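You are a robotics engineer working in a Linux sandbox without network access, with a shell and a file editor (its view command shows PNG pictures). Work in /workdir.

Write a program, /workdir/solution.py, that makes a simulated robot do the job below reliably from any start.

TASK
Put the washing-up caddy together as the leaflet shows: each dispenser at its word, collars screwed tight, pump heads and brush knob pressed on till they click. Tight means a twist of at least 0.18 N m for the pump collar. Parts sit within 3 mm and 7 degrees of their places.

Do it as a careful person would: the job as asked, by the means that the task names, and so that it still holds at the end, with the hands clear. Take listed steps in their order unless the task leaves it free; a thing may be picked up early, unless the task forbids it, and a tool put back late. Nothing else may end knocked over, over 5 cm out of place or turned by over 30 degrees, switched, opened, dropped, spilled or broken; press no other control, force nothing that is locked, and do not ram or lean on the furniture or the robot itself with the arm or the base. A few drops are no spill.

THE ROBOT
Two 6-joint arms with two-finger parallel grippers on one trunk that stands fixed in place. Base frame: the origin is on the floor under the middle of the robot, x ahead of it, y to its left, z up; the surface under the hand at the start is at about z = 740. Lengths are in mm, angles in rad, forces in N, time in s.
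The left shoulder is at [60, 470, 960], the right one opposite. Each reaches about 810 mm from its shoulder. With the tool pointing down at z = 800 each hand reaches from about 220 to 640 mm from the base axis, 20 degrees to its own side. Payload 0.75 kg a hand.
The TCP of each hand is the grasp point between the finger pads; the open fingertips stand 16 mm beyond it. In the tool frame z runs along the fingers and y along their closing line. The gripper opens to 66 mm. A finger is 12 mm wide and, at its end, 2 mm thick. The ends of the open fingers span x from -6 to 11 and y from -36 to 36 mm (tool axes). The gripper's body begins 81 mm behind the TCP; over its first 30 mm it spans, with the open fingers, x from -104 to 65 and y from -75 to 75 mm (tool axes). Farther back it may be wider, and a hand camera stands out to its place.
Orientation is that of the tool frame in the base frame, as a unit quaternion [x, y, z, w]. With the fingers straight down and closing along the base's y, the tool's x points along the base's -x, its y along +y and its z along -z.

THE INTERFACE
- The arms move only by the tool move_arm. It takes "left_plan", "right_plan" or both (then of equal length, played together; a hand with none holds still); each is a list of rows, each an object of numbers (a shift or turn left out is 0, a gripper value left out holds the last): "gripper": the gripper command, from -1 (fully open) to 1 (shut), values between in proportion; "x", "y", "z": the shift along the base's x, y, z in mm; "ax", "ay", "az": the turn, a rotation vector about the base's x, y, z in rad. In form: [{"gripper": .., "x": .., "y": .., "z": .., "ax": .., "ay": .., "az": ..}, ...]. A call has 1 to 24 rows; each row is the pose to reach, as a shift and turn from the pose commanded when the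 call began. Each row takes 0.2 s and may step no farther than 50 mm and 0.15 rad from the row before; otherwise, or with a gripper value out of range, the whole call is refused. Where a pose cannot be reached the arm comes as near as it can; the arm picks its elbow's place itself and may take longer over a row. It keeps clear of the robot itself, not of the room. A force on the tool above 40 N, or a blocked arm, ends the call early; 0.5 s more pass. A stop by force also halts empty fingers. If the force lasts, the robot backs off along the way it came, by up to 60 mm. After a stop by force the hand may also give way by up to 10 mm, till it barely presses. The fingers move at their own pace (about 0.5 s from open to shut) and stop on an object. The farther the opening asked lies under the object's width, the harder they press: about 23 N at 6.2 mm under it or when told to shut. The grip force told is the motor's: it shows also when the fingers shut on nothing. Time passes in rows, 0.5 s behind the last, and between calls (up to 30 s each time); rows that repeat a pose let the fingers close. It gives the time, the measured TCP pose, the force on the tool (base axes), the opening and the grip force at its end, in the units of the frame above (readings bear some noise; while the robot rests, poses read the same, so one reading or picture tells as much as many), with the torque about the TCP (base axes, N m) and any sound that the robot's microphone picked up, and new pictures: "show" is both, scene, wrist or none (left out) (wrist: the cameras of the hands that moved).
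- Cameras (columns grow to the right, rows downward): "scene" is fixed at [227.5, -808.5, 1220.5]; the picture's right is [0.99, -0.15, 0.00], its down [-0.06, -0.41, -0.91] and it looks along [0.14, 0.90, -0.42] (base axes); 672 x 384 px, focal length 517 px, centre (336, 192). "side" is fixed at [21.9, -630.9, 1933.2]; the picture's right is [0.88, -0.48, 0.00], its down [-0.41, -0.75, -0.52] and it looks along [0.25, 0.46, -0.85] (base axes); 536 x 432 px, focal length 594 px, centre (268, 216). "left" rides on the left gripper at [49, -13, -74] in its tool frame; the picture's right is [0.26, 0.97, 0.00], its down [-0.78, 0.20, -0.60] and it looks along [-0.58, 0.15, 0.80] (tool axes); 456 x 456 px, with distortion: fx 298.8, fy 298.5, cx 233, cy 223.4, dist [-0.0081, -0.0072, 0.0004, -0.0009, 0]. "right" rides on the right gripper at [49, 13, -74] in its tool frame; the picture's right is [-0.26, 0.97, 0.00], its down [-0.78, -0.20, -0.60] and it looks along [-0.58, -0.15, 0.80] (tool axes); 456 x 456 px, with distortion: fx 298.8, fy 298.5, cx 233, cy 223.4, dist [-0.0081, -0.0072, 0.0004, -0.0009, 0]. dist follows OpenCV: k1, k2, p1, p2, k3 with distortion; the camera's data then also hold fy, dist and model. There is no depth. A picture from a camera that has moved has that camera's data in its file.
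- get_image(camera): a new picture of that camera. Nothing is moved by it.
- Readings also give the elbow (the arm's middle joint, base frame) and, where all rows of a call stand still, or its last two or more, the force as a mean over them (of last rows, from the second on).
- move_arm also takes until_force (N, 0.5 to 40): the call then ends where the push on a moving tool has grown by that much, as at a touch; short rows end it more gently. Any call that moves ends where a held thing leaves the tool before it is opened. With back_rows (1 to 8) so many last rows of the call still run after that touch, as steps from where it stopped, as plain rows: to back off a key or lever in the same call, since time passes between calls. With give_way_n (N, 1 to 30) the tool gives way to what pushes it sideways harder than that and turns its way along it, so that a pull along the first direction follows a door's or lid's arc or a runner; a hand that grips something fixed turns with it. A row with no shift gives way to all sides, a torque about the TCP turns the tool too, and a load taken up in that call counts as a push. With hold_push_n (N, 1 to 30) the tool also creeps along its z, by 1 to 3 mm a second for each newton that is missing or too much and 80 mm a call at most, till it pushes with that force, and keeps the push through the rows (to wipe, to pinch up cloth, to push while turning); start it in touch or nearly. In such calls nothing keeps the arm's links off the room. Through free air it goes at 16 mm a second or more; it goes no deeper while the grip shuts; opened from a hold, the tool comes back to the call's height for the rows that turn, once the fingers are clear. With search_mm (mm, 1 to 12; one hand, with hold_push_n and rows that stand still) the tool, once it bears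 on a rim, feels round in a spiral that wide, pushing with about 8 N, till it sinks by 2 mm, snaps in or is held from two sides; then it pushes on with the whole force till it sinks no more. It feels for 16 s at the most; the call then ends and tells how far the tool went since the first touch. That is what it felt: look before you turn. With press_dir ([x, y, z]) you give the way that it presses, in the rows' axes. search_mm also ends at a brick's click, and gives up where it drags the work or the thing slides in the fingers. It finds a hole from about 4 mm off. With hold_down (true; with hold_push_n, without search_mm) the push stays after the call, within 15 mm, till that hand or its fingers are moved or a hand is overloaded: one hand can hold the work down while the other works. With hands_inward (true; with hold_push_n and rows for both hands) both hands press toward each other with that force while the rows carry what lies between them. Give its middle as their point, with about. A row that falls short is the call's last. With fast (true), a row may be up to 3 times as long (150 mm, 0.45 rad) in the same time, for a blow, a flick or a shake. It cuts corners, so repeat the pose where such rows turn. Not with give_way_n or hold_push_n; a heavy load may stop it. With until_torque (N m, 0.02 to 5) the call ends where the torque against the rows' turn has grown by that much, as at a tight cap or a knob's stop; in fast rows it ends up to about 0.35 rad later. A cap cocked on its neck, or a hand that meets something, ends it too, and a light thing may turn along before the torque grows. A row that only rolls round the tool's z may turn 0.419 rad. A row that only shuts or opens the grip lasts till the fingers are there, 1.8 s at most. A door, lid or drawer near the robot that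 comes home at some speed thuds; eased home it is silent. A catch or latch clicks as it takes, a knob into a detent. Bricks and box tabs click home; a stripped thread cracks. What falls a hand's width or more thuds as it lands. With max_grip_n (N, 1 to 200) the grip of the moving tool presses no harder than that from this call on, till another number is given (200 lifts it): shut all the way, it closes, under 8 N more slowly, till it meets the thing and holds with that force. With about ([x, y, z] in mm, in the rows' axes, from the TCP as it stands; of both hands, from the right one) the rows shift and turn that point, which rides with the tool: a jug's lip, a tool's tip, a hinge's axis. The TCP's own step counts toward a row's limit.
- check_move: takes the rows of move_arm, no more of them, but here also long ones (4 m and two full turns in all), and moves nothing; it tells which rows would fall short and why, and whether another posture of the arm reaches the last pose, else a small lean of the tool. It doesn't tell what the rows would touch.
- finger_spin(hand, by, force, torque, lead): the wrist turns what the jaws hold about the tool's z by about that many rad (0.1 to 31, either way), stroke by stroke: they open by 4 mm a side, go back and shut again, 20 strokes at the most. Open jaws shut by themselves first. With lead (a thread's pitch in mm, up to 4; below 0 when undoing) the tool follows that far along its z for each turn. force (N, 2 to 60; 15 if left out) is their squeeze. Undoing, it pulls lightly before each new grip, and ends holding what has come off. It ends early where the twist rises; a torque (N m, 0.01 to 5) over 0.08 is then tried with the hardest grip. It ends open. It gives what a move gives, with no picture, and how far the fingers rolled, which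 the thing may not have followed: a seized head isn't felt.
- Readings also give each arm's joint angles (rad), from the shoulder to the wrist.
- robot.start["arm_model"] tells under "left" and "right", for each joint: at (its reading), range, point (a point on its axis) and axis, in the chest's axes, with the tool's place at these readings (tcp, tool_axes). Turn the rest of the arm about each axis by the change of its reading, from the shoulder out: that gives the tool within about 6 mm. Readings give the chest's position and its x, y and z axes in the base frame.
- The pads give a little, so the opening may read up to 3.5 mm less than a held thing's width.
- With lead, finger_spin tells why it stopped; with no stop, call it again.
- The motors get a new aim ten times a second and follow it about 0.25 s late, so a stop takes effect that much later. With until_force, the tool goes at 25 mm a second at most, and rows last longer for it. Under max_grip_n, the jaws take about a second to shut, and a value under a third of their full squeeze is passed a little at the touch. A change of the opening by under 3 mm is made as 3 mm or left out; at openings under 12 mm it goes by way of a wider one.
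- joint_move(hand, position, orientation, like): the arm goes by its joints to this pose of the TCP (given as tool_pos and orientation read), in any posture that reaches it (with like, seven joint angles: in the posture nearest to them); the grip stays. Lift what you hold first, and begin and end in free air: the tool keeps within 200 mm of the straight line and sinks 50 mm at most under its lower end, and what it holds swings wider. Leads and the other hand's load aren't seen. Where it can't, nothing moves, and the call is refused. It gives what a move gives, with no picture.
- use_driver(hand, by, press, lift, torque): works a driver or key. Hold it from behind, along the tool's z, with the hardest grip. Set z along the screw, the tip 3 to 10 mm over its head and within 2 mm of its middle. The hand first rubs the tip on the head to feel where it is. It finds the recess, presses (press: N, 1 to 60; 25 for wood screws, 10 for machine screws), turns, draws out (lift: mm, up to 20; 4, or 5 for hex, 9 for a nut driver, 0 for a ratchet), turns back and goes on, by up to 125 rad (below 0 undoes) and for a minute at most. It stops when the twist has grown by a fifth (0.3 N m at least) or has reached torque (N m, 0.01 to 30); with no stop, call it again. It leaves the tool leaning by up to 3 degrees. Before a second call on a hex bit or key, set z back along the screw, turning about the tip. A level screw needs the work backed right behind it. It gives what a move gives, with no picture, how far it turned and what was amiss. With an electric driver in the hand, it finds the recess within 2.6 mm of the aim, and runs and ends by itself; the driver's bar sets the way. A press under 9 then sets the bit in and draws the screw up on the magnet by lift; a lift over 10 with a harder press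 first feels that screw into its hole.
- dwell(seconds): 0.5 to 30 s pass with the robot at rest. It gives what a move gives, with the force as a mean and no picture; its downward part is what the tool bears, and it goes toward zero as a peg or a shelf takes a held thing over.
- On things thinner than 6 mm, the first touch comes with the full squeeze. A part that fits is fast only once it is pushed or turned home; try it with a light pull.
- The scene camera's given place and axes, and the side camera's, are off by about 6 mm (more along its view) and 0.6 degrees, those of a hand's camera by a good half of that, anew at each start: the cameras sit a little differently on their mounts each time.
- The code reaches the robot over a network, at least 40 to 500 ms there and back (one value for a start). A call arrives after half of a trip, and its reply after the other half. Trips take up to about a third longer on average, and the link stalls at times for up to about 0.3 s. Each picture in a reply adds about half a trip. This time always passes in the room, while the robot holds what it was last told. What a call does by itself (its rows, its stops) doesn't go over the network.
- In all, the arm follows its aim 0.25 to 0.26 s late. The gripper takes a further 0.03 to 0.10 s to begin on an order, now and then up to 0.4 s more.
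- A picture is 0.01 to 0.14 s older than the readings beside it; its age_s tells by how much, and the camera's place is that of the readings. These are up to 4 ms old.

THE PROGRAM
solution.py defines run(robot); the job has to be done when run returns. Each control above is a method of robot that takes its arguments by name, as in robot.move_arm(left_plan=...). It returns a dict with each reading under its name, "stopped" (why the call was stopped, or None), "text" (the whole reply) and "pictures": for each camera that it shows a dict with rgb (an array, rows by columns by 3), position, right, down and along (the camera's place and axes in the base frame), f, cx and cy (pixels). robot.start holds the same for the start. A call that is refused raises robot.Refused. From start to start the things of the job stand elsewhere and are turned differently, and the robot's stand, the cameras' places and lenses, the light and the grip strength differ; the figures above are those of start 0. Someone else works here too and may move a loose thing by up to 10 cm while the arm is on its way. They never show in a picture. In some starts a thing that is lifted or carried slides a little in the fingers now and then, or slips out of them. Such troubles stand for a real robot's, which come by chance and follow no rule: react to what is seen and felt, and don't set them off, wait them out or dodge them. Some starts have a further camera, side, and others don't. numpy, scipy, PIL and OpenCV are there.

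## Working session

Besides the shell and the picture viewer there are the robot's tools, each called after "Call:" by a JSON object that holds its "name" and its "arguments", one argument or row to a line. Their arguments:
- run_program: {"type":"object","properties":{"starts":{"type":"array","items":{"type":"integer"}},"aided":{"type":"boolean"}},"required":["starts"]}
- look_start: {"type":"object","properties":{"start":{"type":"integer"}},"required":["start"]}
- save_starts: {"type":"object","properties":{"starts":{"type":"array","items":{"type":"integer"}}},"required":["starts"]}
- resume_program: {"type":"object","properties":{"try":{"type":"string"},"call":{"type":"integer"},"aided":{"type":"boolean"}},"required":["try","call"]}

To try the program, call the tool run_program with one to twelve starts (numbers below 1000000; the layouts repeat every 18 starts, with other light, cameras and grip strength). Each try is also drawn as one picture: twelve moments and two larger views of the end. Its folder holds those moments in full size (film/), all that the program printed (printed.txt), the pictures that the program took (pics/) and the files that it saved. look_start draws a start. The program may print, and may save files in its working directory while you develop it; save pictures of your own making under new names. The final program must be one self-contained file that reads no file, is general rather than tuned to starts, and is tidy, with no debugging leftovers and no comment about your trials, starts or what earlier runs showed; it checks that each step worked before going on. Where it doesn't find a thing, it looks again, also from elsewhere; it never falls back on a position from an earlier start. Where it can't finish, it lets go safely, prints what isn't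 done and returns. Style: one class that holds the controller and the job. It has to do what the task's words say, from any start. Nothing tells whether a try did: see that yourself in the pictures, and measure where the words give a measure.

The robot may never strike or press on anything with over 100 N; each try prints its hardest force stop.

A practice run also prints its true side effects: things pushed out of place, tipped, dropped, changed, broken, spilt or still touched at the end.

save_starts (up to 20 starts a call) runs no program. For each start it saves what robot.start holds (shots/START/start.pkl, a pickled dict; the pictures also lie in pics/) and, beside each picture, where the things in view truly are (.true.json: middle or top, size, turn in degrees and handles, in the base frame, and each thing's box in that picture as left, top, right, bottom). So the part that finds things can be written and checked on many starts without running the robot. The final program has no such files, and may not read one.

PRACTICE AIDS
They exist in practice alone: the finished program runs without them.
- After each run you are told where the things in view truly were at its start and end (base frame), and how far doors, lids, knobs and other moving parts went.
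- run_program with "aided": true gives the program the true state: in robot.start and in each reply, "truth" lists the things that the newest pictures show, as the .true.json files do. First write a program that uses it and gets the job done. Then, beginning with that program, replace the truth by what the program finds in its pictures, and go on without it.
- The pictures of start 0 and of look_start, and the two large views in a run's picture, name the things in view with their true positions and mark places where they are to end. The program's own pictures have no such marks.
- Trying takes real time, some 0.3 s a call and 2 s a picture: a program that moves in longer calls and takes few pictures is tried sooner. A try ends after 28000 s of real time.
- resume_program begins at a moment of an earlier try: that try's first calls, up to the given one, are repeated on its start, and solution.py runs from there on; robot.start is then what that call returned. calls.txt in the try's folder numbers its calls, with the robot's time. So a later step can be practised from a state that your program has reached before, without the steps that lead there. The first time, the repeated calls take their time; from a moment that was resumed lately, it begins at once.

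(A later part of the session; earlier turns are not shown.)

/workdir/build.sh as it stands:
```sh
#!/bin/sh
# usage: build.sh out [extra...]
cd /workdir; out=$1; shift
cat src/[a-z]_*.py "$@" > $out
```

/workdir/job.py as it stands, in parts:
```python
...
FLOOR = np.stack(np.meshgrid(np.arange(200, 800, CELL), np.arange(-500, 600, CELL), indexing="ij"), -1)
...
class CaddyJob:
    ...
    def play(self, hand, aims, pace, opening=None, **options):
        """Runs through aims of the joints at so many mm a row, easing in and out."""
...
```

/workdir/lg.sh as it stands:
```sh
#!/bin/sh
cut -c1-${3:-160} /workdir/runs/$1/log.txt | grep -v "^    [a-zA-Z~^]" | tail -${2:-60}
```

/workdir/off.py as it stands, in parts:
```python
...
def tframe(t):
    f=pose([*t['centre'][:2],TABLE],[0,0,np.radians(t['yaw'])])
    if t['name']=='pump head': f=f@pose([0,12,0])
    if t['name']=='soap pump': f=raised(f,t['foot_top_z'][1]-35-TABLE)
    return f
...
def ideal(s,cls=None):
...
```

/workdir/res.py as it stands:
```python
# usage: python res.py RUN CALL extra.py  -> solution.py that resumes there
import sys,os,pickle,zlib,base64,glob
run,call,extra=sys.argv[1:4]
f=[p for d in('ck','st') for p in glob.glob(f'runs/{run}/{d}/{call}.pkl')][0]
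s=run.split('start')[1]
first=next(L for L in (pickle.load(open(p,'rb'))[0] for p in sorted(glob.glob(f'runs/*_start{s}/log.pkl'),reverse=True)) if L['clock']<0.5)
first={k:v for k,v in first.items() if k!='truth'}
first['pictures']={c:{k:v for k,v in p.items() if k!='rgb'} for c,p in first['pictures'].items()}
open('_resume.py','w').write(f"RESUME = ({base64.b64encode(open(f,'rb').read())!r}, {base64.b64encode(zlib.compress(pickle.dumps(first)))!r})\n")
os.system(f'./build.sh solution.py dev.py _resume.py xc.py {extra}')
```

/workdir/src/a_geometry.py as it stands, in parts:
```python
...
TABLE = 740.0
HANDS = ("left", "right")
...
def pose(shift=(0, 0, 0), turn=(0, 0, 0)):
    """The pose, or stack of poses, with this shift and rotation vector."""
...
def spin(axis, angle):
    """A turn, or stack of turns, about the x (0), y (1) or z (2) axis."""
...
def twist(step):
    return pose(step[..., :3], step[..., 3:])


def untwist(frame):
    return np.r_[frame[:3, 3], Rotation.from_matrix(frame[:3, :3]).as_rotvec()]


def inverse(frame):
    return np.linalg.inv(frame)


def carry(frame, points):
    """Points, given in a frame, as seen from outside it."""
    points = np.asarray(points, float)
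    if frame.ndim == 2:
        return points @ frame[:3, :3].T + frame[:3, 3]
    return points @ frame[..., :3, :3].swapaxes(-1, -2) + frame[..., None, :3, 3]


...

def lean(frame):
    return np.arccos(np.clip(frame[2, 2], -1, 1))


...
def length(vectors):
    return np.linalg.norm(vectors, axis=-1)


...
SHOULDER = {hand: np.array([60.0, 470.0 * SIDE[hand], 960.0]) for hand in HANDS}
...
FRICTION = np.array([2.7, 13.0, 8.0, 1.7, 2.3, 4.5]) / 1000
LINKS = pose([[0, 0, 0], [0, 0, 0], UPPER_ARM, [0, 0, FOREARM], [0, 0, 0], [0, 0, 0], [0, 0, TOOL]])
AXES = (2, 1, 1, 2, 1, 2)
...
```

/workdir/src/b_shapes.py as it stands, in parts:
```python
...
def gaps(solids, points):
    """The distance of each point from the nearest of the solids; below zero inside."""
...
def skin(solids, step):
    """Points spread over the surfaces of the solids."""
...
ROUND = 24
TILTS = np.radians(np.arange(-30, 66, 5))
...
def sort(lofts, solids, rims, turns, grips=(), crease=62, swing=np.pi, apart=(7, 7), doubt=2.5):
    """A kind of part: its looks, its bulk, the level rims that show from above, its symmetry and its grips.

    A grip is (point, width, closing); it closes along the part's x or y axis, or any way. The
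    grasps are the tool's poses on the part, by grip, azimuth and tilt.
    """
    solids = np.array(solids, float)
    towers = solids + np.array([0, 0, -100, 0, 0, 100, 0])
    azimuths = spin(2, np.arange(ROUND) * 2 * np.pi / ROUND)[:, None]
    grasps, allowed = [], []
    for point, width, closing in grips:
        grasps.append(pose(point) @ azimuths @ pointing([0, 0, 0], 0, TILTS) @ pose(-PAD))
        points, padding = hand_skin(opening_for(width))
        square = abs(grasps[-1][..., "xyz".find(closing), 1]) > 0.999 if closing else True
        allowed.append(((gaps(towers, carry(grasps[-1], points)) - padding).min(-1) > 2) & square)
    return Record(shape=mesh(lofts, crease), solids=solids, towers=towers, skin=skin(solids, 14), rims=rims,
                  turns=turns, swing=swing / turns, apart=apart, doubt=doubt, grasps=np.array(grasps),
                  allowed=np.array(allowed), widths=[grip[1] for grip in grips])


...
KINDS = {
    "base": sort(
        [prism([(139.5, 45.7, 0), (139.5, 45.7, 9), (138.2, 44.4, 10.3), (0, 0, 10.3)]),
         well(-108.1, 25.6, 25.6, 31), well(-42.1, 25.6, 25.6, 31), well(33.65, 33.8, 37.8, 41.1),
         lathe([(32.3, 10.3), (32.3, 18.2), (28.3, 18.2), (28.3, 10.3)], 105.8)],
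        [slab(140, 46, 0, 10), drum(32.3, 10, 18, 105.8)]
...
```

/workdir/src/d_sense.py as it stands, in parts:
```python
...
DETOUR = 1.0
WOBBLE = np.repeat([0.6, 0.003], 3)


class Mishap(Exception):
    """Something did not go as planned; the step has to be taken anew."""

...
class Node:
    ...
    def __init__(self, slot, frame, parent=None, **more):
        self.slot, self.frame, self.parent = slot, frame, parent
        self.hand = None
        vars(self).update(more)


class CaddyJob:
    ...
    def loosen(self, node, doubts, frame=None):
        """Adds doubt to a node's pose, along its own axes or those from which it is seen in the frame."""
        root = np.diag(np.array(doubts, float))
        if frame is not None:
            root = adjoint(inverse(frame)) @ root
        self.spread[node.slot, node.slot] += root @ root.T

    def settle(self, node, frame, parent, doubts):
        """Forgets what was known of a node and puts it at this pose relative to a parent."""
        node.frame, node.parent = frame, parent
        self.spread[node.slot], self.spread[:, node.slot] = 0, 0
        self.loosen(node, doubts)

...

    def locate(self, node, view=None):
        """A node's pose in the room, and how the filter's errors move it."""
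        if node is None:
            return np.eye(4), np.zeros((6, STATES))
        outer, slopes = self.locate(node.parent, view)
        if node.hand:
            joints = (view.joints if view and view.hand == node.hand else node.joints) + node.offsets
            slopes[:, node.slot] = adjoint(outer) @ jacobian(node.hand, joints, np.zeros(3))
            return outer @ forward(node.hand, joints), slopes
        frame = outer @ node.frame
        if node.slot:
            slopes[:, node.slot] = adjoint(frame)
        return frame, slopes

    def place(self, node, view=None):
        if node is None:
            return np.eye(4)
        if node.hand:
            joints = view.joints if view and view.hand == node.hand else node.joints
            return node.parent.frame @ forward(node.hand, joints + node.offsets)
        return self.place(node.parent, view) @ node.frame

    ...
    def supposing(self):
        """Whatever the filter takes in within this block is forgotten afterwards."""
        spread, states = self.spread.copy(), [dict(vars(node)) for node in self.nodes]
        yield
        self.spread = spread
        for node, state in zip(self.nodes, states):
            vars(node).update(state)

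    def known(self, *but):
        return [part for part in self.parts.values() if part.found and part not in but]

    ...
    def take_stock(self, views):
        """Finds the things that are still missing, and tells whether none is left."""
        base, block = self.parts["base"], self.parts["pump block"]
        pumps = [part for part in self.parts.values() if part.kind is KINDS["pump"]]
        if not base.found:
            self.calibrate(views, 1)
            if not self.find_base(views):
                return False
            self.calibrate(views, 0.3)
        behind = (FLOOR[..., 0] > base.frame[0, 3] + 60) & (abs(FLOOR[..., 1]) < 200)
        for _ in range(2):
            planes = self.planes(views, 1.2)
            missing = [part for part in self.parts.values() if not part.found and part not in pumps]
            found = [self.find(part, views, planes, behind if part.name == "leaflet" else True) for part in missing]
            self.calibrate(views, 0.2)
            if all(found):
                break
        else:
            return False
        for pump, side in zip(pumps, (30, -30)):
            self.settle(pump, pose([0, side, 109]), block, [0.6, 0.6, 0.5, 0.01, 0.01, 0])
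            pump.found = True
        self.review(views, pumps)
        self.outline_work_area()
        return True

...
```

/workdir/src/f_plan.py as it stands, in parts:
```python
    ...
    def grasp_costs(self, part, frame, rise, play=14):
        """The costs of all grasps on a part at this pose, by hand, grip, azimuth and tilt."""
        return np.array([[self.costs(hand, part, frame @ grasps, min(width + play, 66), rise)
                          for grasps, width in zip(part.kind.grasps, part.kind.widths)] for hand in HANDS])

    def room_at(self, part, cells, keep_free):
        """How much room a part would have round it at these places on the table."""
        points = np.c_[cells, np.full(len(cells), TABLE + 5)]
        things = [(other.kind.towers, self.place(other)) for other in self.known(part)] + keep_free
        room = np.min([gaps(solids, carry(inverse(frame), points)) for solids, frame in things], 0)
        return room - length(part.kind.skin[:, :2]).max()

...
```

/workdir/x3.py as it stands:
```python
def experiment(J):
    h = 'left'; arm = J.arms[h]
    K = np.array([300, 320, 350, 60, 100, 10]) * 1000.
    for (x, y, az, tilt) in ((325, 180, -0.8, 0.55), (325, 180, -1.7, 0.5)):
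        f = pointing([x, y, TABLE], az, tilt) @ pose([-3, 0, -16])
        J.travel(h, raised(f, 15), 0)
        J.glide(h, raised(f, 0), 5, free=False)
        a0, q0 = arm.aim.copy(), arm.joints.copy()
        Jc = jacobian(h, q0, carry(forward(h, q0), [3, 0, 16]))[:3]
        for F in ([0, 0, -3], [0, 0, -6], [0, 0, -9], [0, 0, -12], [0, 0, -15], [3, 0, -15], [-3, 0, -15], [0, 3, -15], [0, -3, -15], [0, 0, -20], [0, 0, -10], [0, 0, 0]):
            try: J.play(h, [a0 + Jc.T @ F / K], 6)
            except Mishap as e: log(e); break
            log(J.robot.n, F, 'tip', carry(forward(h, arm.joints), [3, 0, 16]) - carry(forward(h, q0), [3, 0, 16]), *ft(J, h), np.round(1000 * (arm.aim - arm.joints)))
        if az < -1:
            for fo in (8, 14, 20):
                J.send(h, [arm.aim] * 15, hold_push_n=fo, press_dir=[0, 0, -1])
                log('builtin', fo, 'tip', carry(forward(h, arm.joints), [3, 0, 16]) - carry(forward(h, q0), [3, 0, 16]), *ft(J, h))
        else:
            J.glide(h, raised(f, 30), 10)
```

Call:
{"name": "resume_program", "arguments": {
  "try": "015_start0",
  "call": 79,
  "aided": true
}}

```text
start 0: the program ran to its end; ended at 144 s after 0 calls; force stops 0; side effects: none; picture: runs/023_start0/film.png
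truly, at the start (base frame, mm): caddy base middle [502.0, 9.0, 760.0], turned -86.0 degrees; dish soap dispenser middle [417.0, 367.0, 794.0], turned -117.0 degrees; soap pump middle [520.0, -213.0, 819.0], turned -97.0 degrees; hand soap dispenser middle [321.0, 163.0, 794.0], turned -7.0 degrees; soap pump middle [580.0, -220.0, 819.0], turned -97.0 degrees; drain grid middle [622.0, 303.0, 768.0], turned 131.0 degrees; pumice block middle [385.0, 247.0, 767.0], turned 45.0 degrees; laundry soap bar middle [422.0, -279.0, 767.0], turned 87.0 degrees; brush dish middle [384.0, -178.0, 752.0], turned -21.0 degrees; brush head middle [311.0, -288.0, 764.0], turned -139.0 degrees; pump collar middle [409.0, -14.0, 748.0], turned -70.0 degrees; pump head middle [309.0, 3.0, 750.0], turned 125.0 degrees; pump collar middle [355.0, 88.0, 748.0], turned -33.0 degrees; pump head middle [358.0, -108.0, 750.0], turned -72.0 degrees; brush knob middle [604.0, -117.0, 756.0], turned 68.0 degrees; pump block middle [550.0, -217.0, 776.0], turned -97.0 degrees
truly, at the end (base frame, mm): caddy base middle [502.0, 9.0, 760.0], turned -86.0 degrees; dish soap dispenser middle [494.0, 117.0, 804.0], turned -176.0 degrees; soap pump middle [520.0, -213.0, 819.0], turned -97.0 degrees; hand soap dispenser middle [499.0, 51.0, 804.0], turned 4.0 degrees; soap pump middle [580.0, -220.0, 819.0], turned -97.0 degrees; drain grid middle [622.0, 303.0, 768.0], turned 131.0 degrees; pumice block middle [385.0, 247.0, 767.0], turned 45.0 degrees; laundry soap bar middle [422.0, -279.0, 767.0], turned 87.0 degrees; brush dish middle [384.0, -178.0, 752.0], turned -21.0 degrees; brush head middle [311.0, -288.0, 764.0], turned -139.0 degrees; pump collar middle [409.0, -14.0, 748.0],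 turned -70.0 degrees; pump head middle [309.0, 3.0, 750.0], turned 125.0 degrees; pump collar middle [355.0, 88.0, 748.0], turned -33.0 degrees; pump head middle [358.0, -108.0, 750.0], turned -72.0 degrees; brush knob middle [604.0, -117.0, 756.0], turned 68.0 degrees; washing-up caddy leaflet middle [758.0, -12.0, 873.0], turned -86.0 degrees
ast):
  File "solution.py", line 1399, in run
    experiment(J)
    ~~~~~~~~~~^^^
  File "solution.py", line 1428, in experiment
    J.travel(h, raised(f, 15), 0)
    ~~~~~~~~^^^^^^^^^^^^^^^^^^^^^
  File "solution.py", line 1038, in travel
    down = self.line(hand, raised(frame, height - frame[2, 3]), frame)
  File "solution.py", line 996, in line
    return [self.posture(hand, start @ twist(share * step)) for share in shares]
            ~~~~~~~~~~~~^^^^^^^^^^^^^^^^^^^^^^^^^^^^^^^^^^^
  File "solution.py", line 989, in posture
    raise Mishap("out of reach")
<run_path>.Mishap: out of reach
```

```bash
cd /workdir; ./lg.sh 023_start0 140 250
```

```text
Traceback (most recent call last):
  File "solution.py", line 1399, in run
  File "solution.py", line 1428, in experiment
  File "solution.py", line 1038, in travel
  File "solution.py", line 996, in line
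  File "solution.py", line 989, in posture
<run_path>.Mishap: out of reach
```

```bash
cd /workdir; sed -i 's/((325, 180, -0.8, 0.55), (325, 180, -1.7, 0.5))/((550, 215, -0.48, 0.45), (550, 215, -1.1, 0.4))/' x3.py; python res.py 015_start0 79 x3.py
```

```text
(no output)
```

Call:
{"name": "resume_program", "arguments": {
  "try": "015_start0",
  "call": 79,
  "aided": true
}}

```text
start 0: the program ran to its end; ended at 203 s after 33 calls; force stops 0; side effects: none; picture: runs/024_start0/film.png
truly, at the start (base frame, mm): caddy base middle [502.0, 9.0, 760.0], turned -86.0 degrees; dish soap dispenser middle [417.0, 367.0, 794.0], turned -117.0 degrees; soap pump middle [520.0, -213.0, 819.0], turned -97.0 degrees; hand soap dispenser middle [321.0, 163.0, 794.0], turned -7.0 degrees; soap pump middle [580.0, -220.0, 819.0], turned -97.0 degrees; drain grid middle [622.0, 303.0, 768.0], turned 131.0 degrees; pumice block middle [385.0, 247.0, 767.0], turned 45.0 degrees; laundry soap bar middle [422.0, -279.0, 767.0], turned 87.0 degrees; brush dish middle [384.0, -178.0, 752.0], turned -21.0 degrees; brush head middle [311.0, -288.0, 764.0], turned -139.0 degrees; pump collar middle [409.0, -14.0, 748.0], turned -70.0 degrees; pump head middle [309.0, 3.0, 750.0], turned 125.0 degrees; pump collar middle [355.0, 88.0, 748.0], turned -33.0 degrees; pump head middle [358.0, -108.0, 750.0], turned -72.0 degrees; brush knob middle [604.0, -117.0, 756.0], turned 68.0 degrees; pump block middle [550.0, -217.0, 776.0], turned -97.0 degrees
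truly, at the end (base frame, mm): caddy base middle [502.0, 9.0, 760.0], turned -86.0 degrees; dish soap dispenser middle [494.0, 117.0, 804.0], turned -176.0 degrees; soap pump middle [520.0, -213.0, 819.0], turned -97.0 degrees; hand soap dispenser middle [499.0, 51.0, 804.0], turned 4.0 degrees; soap pump middle [580.0, -220.0, 819.0], turned -97.0 degrees; drain grid middle [622.0, 303.0, 768.0], turned 131.0 degrees; pumice block middle [385.0, 247.0, 767.0], turned 45.0 degrees; laundry soap bar middle [422.0, -279.0, 767.0], turned 87.0 degrees; brush dish middle [384.0, -178.0, 752.0], turned -21.0 degrees; brush head middle [311.0, -288.0, 764.0], turned -139.0 degrees; pump collar middle [409.0, -14.0, 748.0], turned -70.0 degrees; pump head middle [309.0, 3.0, 750.0], turned 125.0 degrees; pump collar middle [355.0, 88.0, 748.0], turned -33.0 degrees; pump head middle [358.0, -108.0, 750.0], turned -72.0 degrees; brush knob middle [604.0, -117.0, 756.0], turned 68.0 degrees; filter spout middle [546.0, 476.0, 812.0], turned -90.0 degrees
```

```bash
cd /workdir; ./lg.sh 024_start0 140 250
```

```text
83 [0, 0, -3] tip [ 0.45 -0.12 -0.03] [-9.8  5.2  6.2] [-0.12 -0.23  0.05] [-0. -0. -6.  4. -6. -3.]
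84 [0, 0, -6] tip [ 0.53 -0.12 -0.02] [-10.    5.7  10.9] [-0.16 -0.17  0.02] [-0.  4. -2.  5. -7. -5.]
85 [0, 0, -9] tip [ 0.45 -0.08 -0.1 ] [-9.3  4.7 14.7] [-0.05 -0.22 -0.04] [-0.  9.  2.  5. -6. -5.]
86 [0, 0, -12] tip [ 0.55 -0.1  -0.  ] [-9.5  5.9 17.5] [-0.05 -0.18 -0.02] [ 1. 14.  4. -5. -4.  5.]
87 [0, 0, -15] tip [ 0.54 -0.03 -0.01] [-4.6  3.7 18. ] [-0.1  -0.17 -0.01] [ 0. 20.  7.  2. -1. -1.]
88 [3, 0, -15] tip [ 0.62 -0.05 -0.05] [-11.8   5.2  18.3] [-0.12 -0.22 -0.04] [-3. 17.  5.  7. -9. -9.]
89 [-3, 0, -15] tip [0.6  0.09 0.09] [-3.1  1.8 18.8] [ 0.01 -0.1  -0.02] [ 3. 21. 11.  5.  2. -2.]
90 [0, 3, -15] tip [ 0.57 -0.07  0.1 ] [-2.4  0.2 19.5] [0.12 0.29 0.02] [-4. 20. 10. -5. -0.  1.]
91 [0, -3, -15] tip [ 0.66 -0.05 -0.05] [-4.5  3.2 21. ] [ 0.23  0.33 -0.03] [ 6. 18.  6.  4. -4. -1.]
92 [0, 0, -20] tip [0.55 0.02 0.08] [-7.7  4.6 20.7] [-0.12 -0.25  0.07] [ 2. 28. 11. -9.  3.  9.]
93 [0, 0, -10] tip [ 0.61 -0.12 -0.04] [-6.4  3.2 15.1] [ 0.06 -0.03 -0.06] [ 1. 10.  4. -3. -7.  5.]
94 [0, 0, 0] tip [ 1.99 -1.27  0.59] [-0.6  0.2  2.2] [ 0.1   0.14 -0.03] [-1. -7. -4.  6. -7. -7.]
98 [0, 0, -3] tip [ 0.06 -0.19 -1.25] [-4.1  2.3  5. ] [-0.04  0.16  0.03] [  2.  -5.   1.   1. -10.  -4.]
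99 [0, 0, -6] tip [ 0.19 -0.06 -1.37] [-4.3  2.5  9.1] [ 0.08  0.25 -0.1 ] [ 1.  0.  3.  2. -7. -4.]
100 [0, 0, -9] tip [ 0.18 -0.07 -1.36] [-5.   2.3 11.3] [ 0.15  0.07 -0.06] [ 1.  5.  6.  0. -6. -6.]
101 [0, 0, -12] tip [ 0.23 -0.08 -1.38] [-3.6  1.6 14.7] [0.07 0.25 0.02] [ 2.  9. 11. -2. -8. -6.]
102 [0, 0, -15] tip [ 0.22 -0.09 -1.36] [-5.1  2.5 16.8] [ 0.05 -0.06  0.07] [ 2. 14. 14. -4. -9. -6.]
103 [3, 0, -15] tip [ 0.31 -0.08 -1.35] [-10.9   5.5  17.7] [ 0.04 -0.1   0.16] [ -1.  12.  11.  -5. -15.  -7.]
104 [-3, 0, -15] tip [ 0.33  0.05 -1.36] [-4.5  2.4 18.4] [ 0.07 -0.21  0.07] [ 4. 16. 17. -2. -2. -5.]
105 [0, 3, -15] tip [ 0.24  0.   -1.37] [-5.4  2.8 17.2] [0.01 0.19 0.01] [ -5.  15.  17.  -2. -10. -12.]
106 [0, -3, -15] tip [ 0.29 -0.06 -1.36] [-8.6  4.8 18.9] [ 0.1  -0.22  0.09] [  7.  13.  15.   3. -11.  -4.]
107 [0, 0, -20] tip [ 0.29  0.04 -1.37] [-2.5  2.6 23.5] [ 0.06  0.27 -0.05] [ 2. 22. 20. -7. -9. -4.]
108 [0, 0, -10] tip [ 0.12 -0.1  -1.35] [-8.7  3.2 12.8] [-0.01 -0.25  0.07] [  2.   5.  13.   2. -14.  -9.]
109 [0, 0, 0] tip [ 1.38 -1.23 -0.95] [0.1 0.6 2.2] [ 0.05  0.23 -0.11] [  1. -13.   5.   5. -12.  -5.]
builtin 8 tip [ 1.91 -1.46 -1.31] [-11.1   5.3  12.2] [ 0.12  0.15 -0.03]
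builtin 14 tip [ 2.27 -1.4  -1.41] [-9.6  6.4 16.9] [ 0.25  0.35 -0.14]
builtin 20 tip [ 2.33 -1.44 -1.49] [-15.4   8.3  22.3] [0.24 0.36 0.  ]
```

```bash
cd /workdir; cp -r src src_old_a; python - <<'E'
s=open('src/a_geometry.py').read()
s=s.replace('''LINKS = pose(''','''STIFFNESS = np.array([300, 320, 350, 60, 100, 10]) * 1000.0
LINKS = pose(''')
s=s.replace('''def lean(frame):''','''def azimuth_of(tool):
    return np.arctan2(-tool[0, 1], tool[1, 1])


def lean(frame):''')
open('src/a_geometry.py','w').write(s)

s=open('src/b_shapes.py').read()
s=s.replace("allowed=np.array(allowed), widths","barred=np.where(allowed, 0, np.inf), widths")
s+='''

def step(part, host, seat, mouths, finish=None, play=8):
    """A part goes to a seat on its host; at each of the mouths, heights over the seat, it enters something."""
    return Record(part=part, host=host, seat=pose(seat), mouths=mouths, finish=finish, play=play)


STEPS = [
    step("DISH dispenser", "base", (-108.1, 0, 10.3), [21]),
    step("HANDS dispenser", "base", (-42.1, 0, 10.3), [21]),
    step("first pump", "DISH dispenser", (0, 0, 108), [98, 34]),
    step("second pump", "HANDS dispenser", (0, 0, 108), [98, 34]),
    step("first collar", "first pump", (0, 0, -4.4), [41, 27], "screw"),
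    step("second collar", "second pump", (0, 0, -4.4), [41, 27], "screw"),
    step("first head", "first pump", (0, 0, 27), [10], "press"),
    step("second head", "second pump", (0, 0, 27), [10], "press"),
    step("grid", "base", (33.65, 0, 10.3), [31]),
    step("pumice", "base", (14.6, 0, 15.9), [50], play=5),
    step("soap", "base", (52.7, 0, 15.9), [50], play=5),
    step("dish", "base", (105.8, 0, 10.3), [8]),
    step("brush", "dish", (0, 0, 6.7), [17]),
    step("knob", "brush", (0, 0, 34.7), [13], "press"),
]
'''
open('src/b_shapes.py','w').write(s)

s=open('src/d_sense.py').read()
s=s.replace('''WOBBLE = np.repeat([0.6, 0.003], 3)
''','''WOBBLE = np.repeat([0.6, 0.003], 3)
PLAY = np.array([0.5, 0.5, 0.3, 0.01, 0.01, 0.02])
MEETING = np.array([330, 0, 960])
PITCH, TIGHT_AT = 2.5, -10.6
''')
s=s.replace("        self.hand = None\n","        self.hand = self.rest = None\n")
a=s.index('    def settle('); b=s.index('    def locate(')
s=s[:a]+'''    def fade(self, node, rest, doubts, keep):
        """Keeps only a share of what is known of a node, which else lies within the doubts of its rest."""
        node.frame = rest @ twist(keep * untwist(inverse(rest) @ node.frame))
        self.spread[node.slot] *= keep
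        self.spread[:, node.slot] *= keep
        self.loosen(node, np.multiply(doubts, np.sqrt(1 - keep ** 2)))

    def settle(self, node, frame, parent, doubts):
        """Forgets what was known of a node and puts it at this pose relative to a parent."""
        node.parent, node.rest = parent, None
        self.fade(node, frame, doubts, 0)

    def lodge(self, part, host, seat):
        """Takes a part to rest on a host, with a little play."""
        self.settle(part, seat, host, self.play_of(part))
        part.rest, part.found = seat, True

    @staticmethod
    def play_of(part):
        return PLAY * [1, 1, 1, 1, 1, part.kind.turns < ROUND]

    def drift(self, hand, travel):
        """What the arm's model misses in one posture fades as the joints travel on."""
        self.fade(self.tools[hand], np.eye(4), WOBBLE, np.exp(-travel / 0.3))

'''+s[b:]
s=s.replace('''        yield
        self.spread = spread
        for node, state in zip(self.nodes, states):
            vars(node).update(state)
''','''        try:
            yield
        finally:
            self.spread = spread
            for node, state in zip(self.nodes, states):
                vars(node).update(state)
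''')
s=s.replace('''            self.settle(pump, pose([0, side, 109]), block, [0.6, 0.6, 0.5, 0.01, 0.01, 0])
            pump.found = True
''','''            self.lodge(pump, block, pose([0, side, 109]))
''')
open('src/d_sense.py','w').write(s)

s=open('src/f_plan.py').read()
s=s[:s.index('    def room_at(')]+'''    def pick_costs(self, part):
        return self.grasp_costs(part, self.place(part), self.lift_of(part)) + part.kind.barred

    @staticmethod
    def lift_of(part):
        """How far a part is lifted to come free."""
        return 90 if part.kind is KINDS["pump"] else 25

    def spots(self, part):
        """A few free places on the table, among the parts, at which a part can be set down."""
        cells = FLOOR[::5, ::5].reshape(-1, 2)
        cells = cells[[cv2.pointPolygonTest(self.work_area, tuple(cell), False) > 0 for cell in cells]]
        points = np.c_[cells, np.full(len(cells), TABLE + 5)]
        room = np.min([gaps(other.kind.towers, carry(inverse(self.place(other)), points))
                       for other in self.known(part)], 0) - length(part.kind.skin[:, :2]).max()
        reach = np.sort([length(cells - SHOULDER[hand][:2]) for hand in HANDS], 0)
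        worth, spots = np.minimum(room, 40) - 0.3 * np.maximum(reach[0], 540) - 0.05 * np.maximum(reach[1], 600), []
        for cell in cells[room > 10][np.argsort(-worth[room > 10])]:
            if len(spots) < 8 and all(length(cell - spot[:2, 3]) > 70 for spot in spots):
                spots.append(pose([*cell, TABLE]))
        return spots

    @contextmanager
    def foreseeing(self, step):
        """Within this block the steps before this one count as done."""
        with self.supposing():
            for earlier in STEPS[:[other.part for other in STEPS].index(step.part)]:
                self.lodge(self.parts[earlier.part], self.parts[earlier.host], earlier.seat)
            yield

    @staticmethod
    def cheapest(part, costs, **more):
        side, grip, azimuth, tilt = np.unravel_index(costs.argmin(), costs.shape)
        return Record(**dict(dict(cost=costs.min(), hand=HANDS[side], grasp=part.kind.grasps[grip, azimuth, tilt],
                                  width=part.kind.widths[grip], tilt=TILTS[tilt], spot=None, taker=None), **more))

    def plan(self, step):
        """How to take a part: straight to its seat, or first to a spot on the table or to the other hand."""
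        part = self.parts[step.part]
        kind, here = part.kind, self.pick_costs(part)
        with self.foreseeing(step):
            there = self.grasp_costs(part, self.place(self.parts[step.host]) @ step.seat, step.mouths[0] + 25, step.play)
            there = np.min([np.roll(there, -k, 2) for k in range(0, ROUND, ROUND // kind.turns)], 0) + kind.barred
            plans = [self.cheapest(part, self.pick_costs(part) + there)]
        if kind is KINDS["pump"]:
            for side in np.eye(2, dtype=bool)[:, :, None, None, None]:
                giver = self.cheapest(part, np.where(side & (TILTS > 0.95), here, np.inf) + [[[np.inf]], [[0]]])
                taker = self.cheapest(part, np.where(~side & (TILTS > 0.5), there, np.inf))
                plans.append(Record(**dict(vars(giver), cost=giver.cost + taker.cost, taker=taker)))
        elif plans[0].cost > DETOUR + there.min() + 0.3:
            for spot in self.spots(part):
                down = self.grasp_costs(part, spot, 25)
                with self.foreseeing(step):
                    up = self.grasp_costs(part, spot, 25)
                for k in range(ROUND):
                    rest = min((there + np.roll(up, -k, 2)).min(), 20) + length((spot - part.frame)[:2, 3]) / 1000
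                    plans.append(self.cheapest(part, here + np.roll(down, -k, 2) + rest + DETOUR,
                                               spot=spot @ spin(2, k * 2 * np.pi / ROUND)))
        best = min(plans, key=lambda plan: plan.cost)
        if best.cost == np.inf:
            raise Mishap("there is no way to take the " + part.name)
        return best

    def plan_strokes(self, collar):
        """The hand and the last grasp with which a collar is best turned, and how far one stroke turns it."""
        costs = self.grasp_costs(collar, pose(self.place(collar)[:3, 3]), 30, 9)
        plans = [self.cheapest(collar, np.max([np.roll(costs, -k, 2) for k in range(count + 1)], 0) + 6 / count,
                               sweep=count * 2 * np.pi / ROUND) for count in range(2, 11)]
        best = min(plans, key=lambda plan: plan.cost)
        if best.cost == np.inf:
            raise Mishap("there is no way to turn the " + collar.name)
        return best
'''
open('src/f_plan.py','w').write(s)
E
cat > t6.py <<'E'
from off import *
from multiprocessing import Pool
def d(P): return f'{P.hand[0]}{np.degrees(P.tilt):.0f}'
def one(s):
    J=ideal(s); t0=time.time(); out=f'{s:2d} tidy:'
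    for st in STEPS:
        p=J.parts[st.part]
        if not p.found: continue
        with J.foreseeing(st): later=J.pick_costs(p).min()
        if later>J.pick_costs(p).min()+0.7:
            try:
                P=J.plan(st)
                if P.spot is not None: p.frame=P.spot; out+=f' {p.name.split()[-1][:3]}:{d(P)}({P.cost:.1f})'
            except Mishap: out+=' '+p.name+' FAIL'
    out+='\n   '
    for st in STEPS:
        p=J.parts[st.part]; n=p.name
        if not p.found: out+=' '+n[:2]+'?'
        else:
          try:
            P=J.plan(st); out+=f' {n.split()[-1][:3]}:{d(P)}'
            if P.taker: out+='='+d(P.taker)
            if P.spot is not None:
                p.frame=P.spot; Q=J.plan(st); out+=f'>{d(Q)}'+('!' if Q.spot is not None else '')
            out+=f'({P.cost:.1f})'
          except Mishap: out+=' '+n+' FAIL'
        J.lodge(p,J.parts[st.host],st.seat)
        if st.finish=='screw':
            try: P=J.plan_strokes(p); out+=f'[{d(P)}/{np.degrees(P.sweep):.0f}]'
            except Mishap: out+='[FAIL]'
    return out+f' {time.time()-t0:.0f}s'
for o in Pool(2).imap(one,eval(sys.argv[1]) if sys.argv[1:] else range(18)): print(o,flush=True)
E
sed -i "s/f=raised(f,t\['foot_top_z'\]\[1\]-35-TABLE)/f=raised(f,t['foot_top_z'][1]-37-TABLE)/" off.py
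export OMP_NUM_THREADS=1 OPENBLAS_NUM_THREADS=1; python t6.py
```

```text
 0 tidy:
    dis:l10(0.3) dis:l15(0.7) pum:r55=l30(2.6) pum:r40(2.2) col:l10(1.1)[l10/135] col:l20(1.8)[l20/90] hea:l10(1.4) hea:r0>l20(3.5) gri:l50(5.9) pum:l0>r-30(5.0) soa:r-10(2.8) dis:r10(2.2) bru:r-15(1.6) kno:r25(2.4) 41s
 1 tidy:
    dis:l0(0.1) dis:l0(0.1) pum:r55=l30(2.7) pum:r55=l30(2.7) col:l0(0.8)[l0/150] col:l-5(1.1)[l0/150] hea:l5(1.0) hea:l10(1.0) gri:l-5(2.3) pum:l0>l-30(4.3) soa:r20>l5(5.0) dis:r15(2.5) bru:r15(1.7) kno:l-25(3.2) 63s
 2 tidy:
    dis:l10(0.3) dis:l5(0.2) pum:r55=l30(2.6) pum:r55=l30(2.6) col:l10(1.2)[l15/120] col:l10(1.0)[l5/150] hea:l10(1.4) hea:r15>l10(4.2) gri:l-5(1.3) pum:l-30(3.5) soa:l15(2.9) dis:l10(2.0) bru:r0>l10(2.8) kno:l15(0.8) 37s
 3 tidy:
    dis:l20(0.7) dis:l30(1.6) pum:r35(1.5) pum:r25(0.8) col:l20(1.9)[l30/90] col:r20(1.6)[r20/90] hea:r30(3.6) hea:r15(1.4) gri:l5>r10(3.1) pumice FAIL soa:r5(2.2) dis:r0(1.5) bru:r0(0.9) kno:r15(0.8) 43s
 4 tidy:
    dis:l15(0.6) dis:l25(1.2) pum:r55=l30(2.6) pum:r40(1.9) col:l20(1.7)[l30/105] col:l25(2.4)[r40/60] hea:r0>l20(3.7) hea:r35(2.8) gri:l0>r50(5.4) pum:l0>r-30(4.9) soa:r10(4.9) dis:r5(1.9) bru:r5(1.2) kno:r10(0.5) 59s
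 5 tidy:
    dis:l10>r5(1.7) dis:l35(1.7) pum:r5(0.1) pum:r10(0.2) col:r5(1.0)[r0/150] col:r15(1.5)[r0/150] hea:r5(0.8) hea:r5(0.7) gri:l40(2.4) pum:l-30(4.9) soa:r25(4.9) dis:r-5>l10(4.0) bru:r25(2.5) kno:r20(1.6) 81s
 6 tidy: dis:r25(4.7)
    dis:l15(0.5) dis:l25(1.0) pum:r35(1.5) pum:r25(0.8) col:l15(1.4)[l20/120] col:r15(1.6)[r25/90] hea:r30(2.2) hea:r-20(1.7) gri:l60>r10(8.3) pum:l10>r-30(4.9) soa:l40>r5(7.3) dis:r0(1.4) bru:r0(0.9) kno:r15(0.9) 57s
 7 tidy:
    dis:l10(0.3) dis:l15(0.5) pum:r55=l30(2.6) pum:r35(1.6) col:l10(1.1)[l5/150] col:l15(1.4)[l25/120] hea:l25(2.2) hea:l15(1.5) gri:l5>r10(3.7) pum:l-30(4.0) soa:r5(2.2) dis:r0(1.7) bru:r0(1.1) kno:r25(2.2) 41s
 8 tidy:
    dis:l5(0.2) dis:l15(0.4) pum:r55=l30(2.6) pum:r40(2.1) col:l5(1.0)[l5/150] col:l15(1.4)[l25/120] hea:l25(3.4) hea:r10>l15(4.4) gri:l50(5.8) pum:l35(4.3) soap FAIL dis:r10(2.2) bru:r5(1.4) kno:r30(2.1) 45s
 9 tidy:
    dis:l10(0.3) dis:l25(1.1) pum:r55=l30(2.6) pum:r45(2.4) col:l10(1.3)[l15/105] col:l20(1.6)[l25/90] hea:l20(2.9) hea:l20(1.5) gri:l-5>l50(5.5) pum:l-30(4.7) soa:r30(4.5) dis:r5(2.0) bru:r5(1.3) knob FAIL 46s
10 tidy: kno:r45(8.5)
    dis:l15>r10(2.3) dis:l30(1.4) pum:r15(0.4) pum:r25(0.9) col:l45(3.8)[r10/150] col:l30(2.4)[r25/90] hea:r10(1.0) hea:l0>l30(4.3) gri:l-30(2.3) pum:l-30(3.3) soap FAIL dis:r0>l20(4.2) bru:r0>l15(3.2) kno:l10(0.6) 51s
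11 tidy:
    dis:l20(0.7) dis:l30(1.6) pum:r35(1.5) pum:r25(0.8) col:l20(1.9)[l30/90] col:r20(1.8)[r20/90] hea:r30(2.2) hea:r15(1.3) grid FAIL pum:l5>r-30(5.2) soap FAIL dis:r0(1.5) bru:r0(0.8) kno:r25(1.5) 47s
12 tidy:
    dis:l5>r15(1.8) dis:l35(1.7) pum:r15(0.5) pum:r25(0.9) col:r25(2.3)[r10/135] col:r20(1.9)[r25/90] hea:r10(0.9) hea:r15(1.6) gri:l35(2.6) pum:l-30(3.4) soa:r5>l10(4.1) dis:r0>l15(4.0) bru:r5>l15(2.9) knob FAIL 51s
13 tidy: kno:l40(6.0)
    dis:l10(0.3) dis:l20(0.8) pum:r55=l30(2.6) pum:r40(1.9) col:l10(1.1)[l10/135] col:l20(1.6)[l20/90] hea:l-10(2.8) hea:r0>l25(4.2) gri:l-5>r50(5.4) pum:l-30(5.1) soa:r10(2.6) dis:r10(2.2) bru:r10(1.5) kno:r10(0.6) 45s
14 tidy:
    dis:l10(0.3) dis:l15(0.6) pum:r55=l30(2.6) pum:r55=l30(2.7) col:l10(1.2)[l10/120] col:l15(1.5)[l25/105] hea:l10(1.5) hea:r15>l15(4.6) gri:l-5>l50(5.4) pum:l35(4.4) soap FAIL dis:r25(3.2) bru:r25(2.2) knob FAIL 42s
15 tidy:
    dis:l20(0.8) dis:l15(0.5) pum:r55=l30(2.3) pum:r40(2.0) col:l5(1.1)[l10/135] col:l15(1.5)[l20/90] hea:l30(2.7) hea:r20>l20(4.9) gri:l50(4.5) pumice FAIL soa:r10(2.5) dis:r5(2.0) bru:r5(1.2) kno:r30(2.1) 43s
16 tidy:
    dis:l30(1.5) dis:l30(1.4) pum:r55=l30(2.7) pum:r35(1.6) col:l20(1.6)[l25/90] col:l30(2.6)[r35/60] hea:r0>l20(4.0) hea:r10>r30(4.5) gri:l5>r10(4.6) pum:l5>r-30(5.4) soa:r30(6.1) dis:r5(1.9) bru:r5(1.2) kno:r30(2.2) 58s
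17 tidy:
    dis:l5(0.1) dis:l10(0.3) pum:r55=l30(2.4) pum:r55=l30(2.4) col:l0(0.8)[l0/150] col:l-5(1.1)[l0/150] hea:l5(0.8) hea:l10(1.0) gri:l-5(3.2) pumice FAIL soa:r5>l5(4.2) dis:r15(2.6) bru:r15(1.7) kno:l30(2.5) 48s
```

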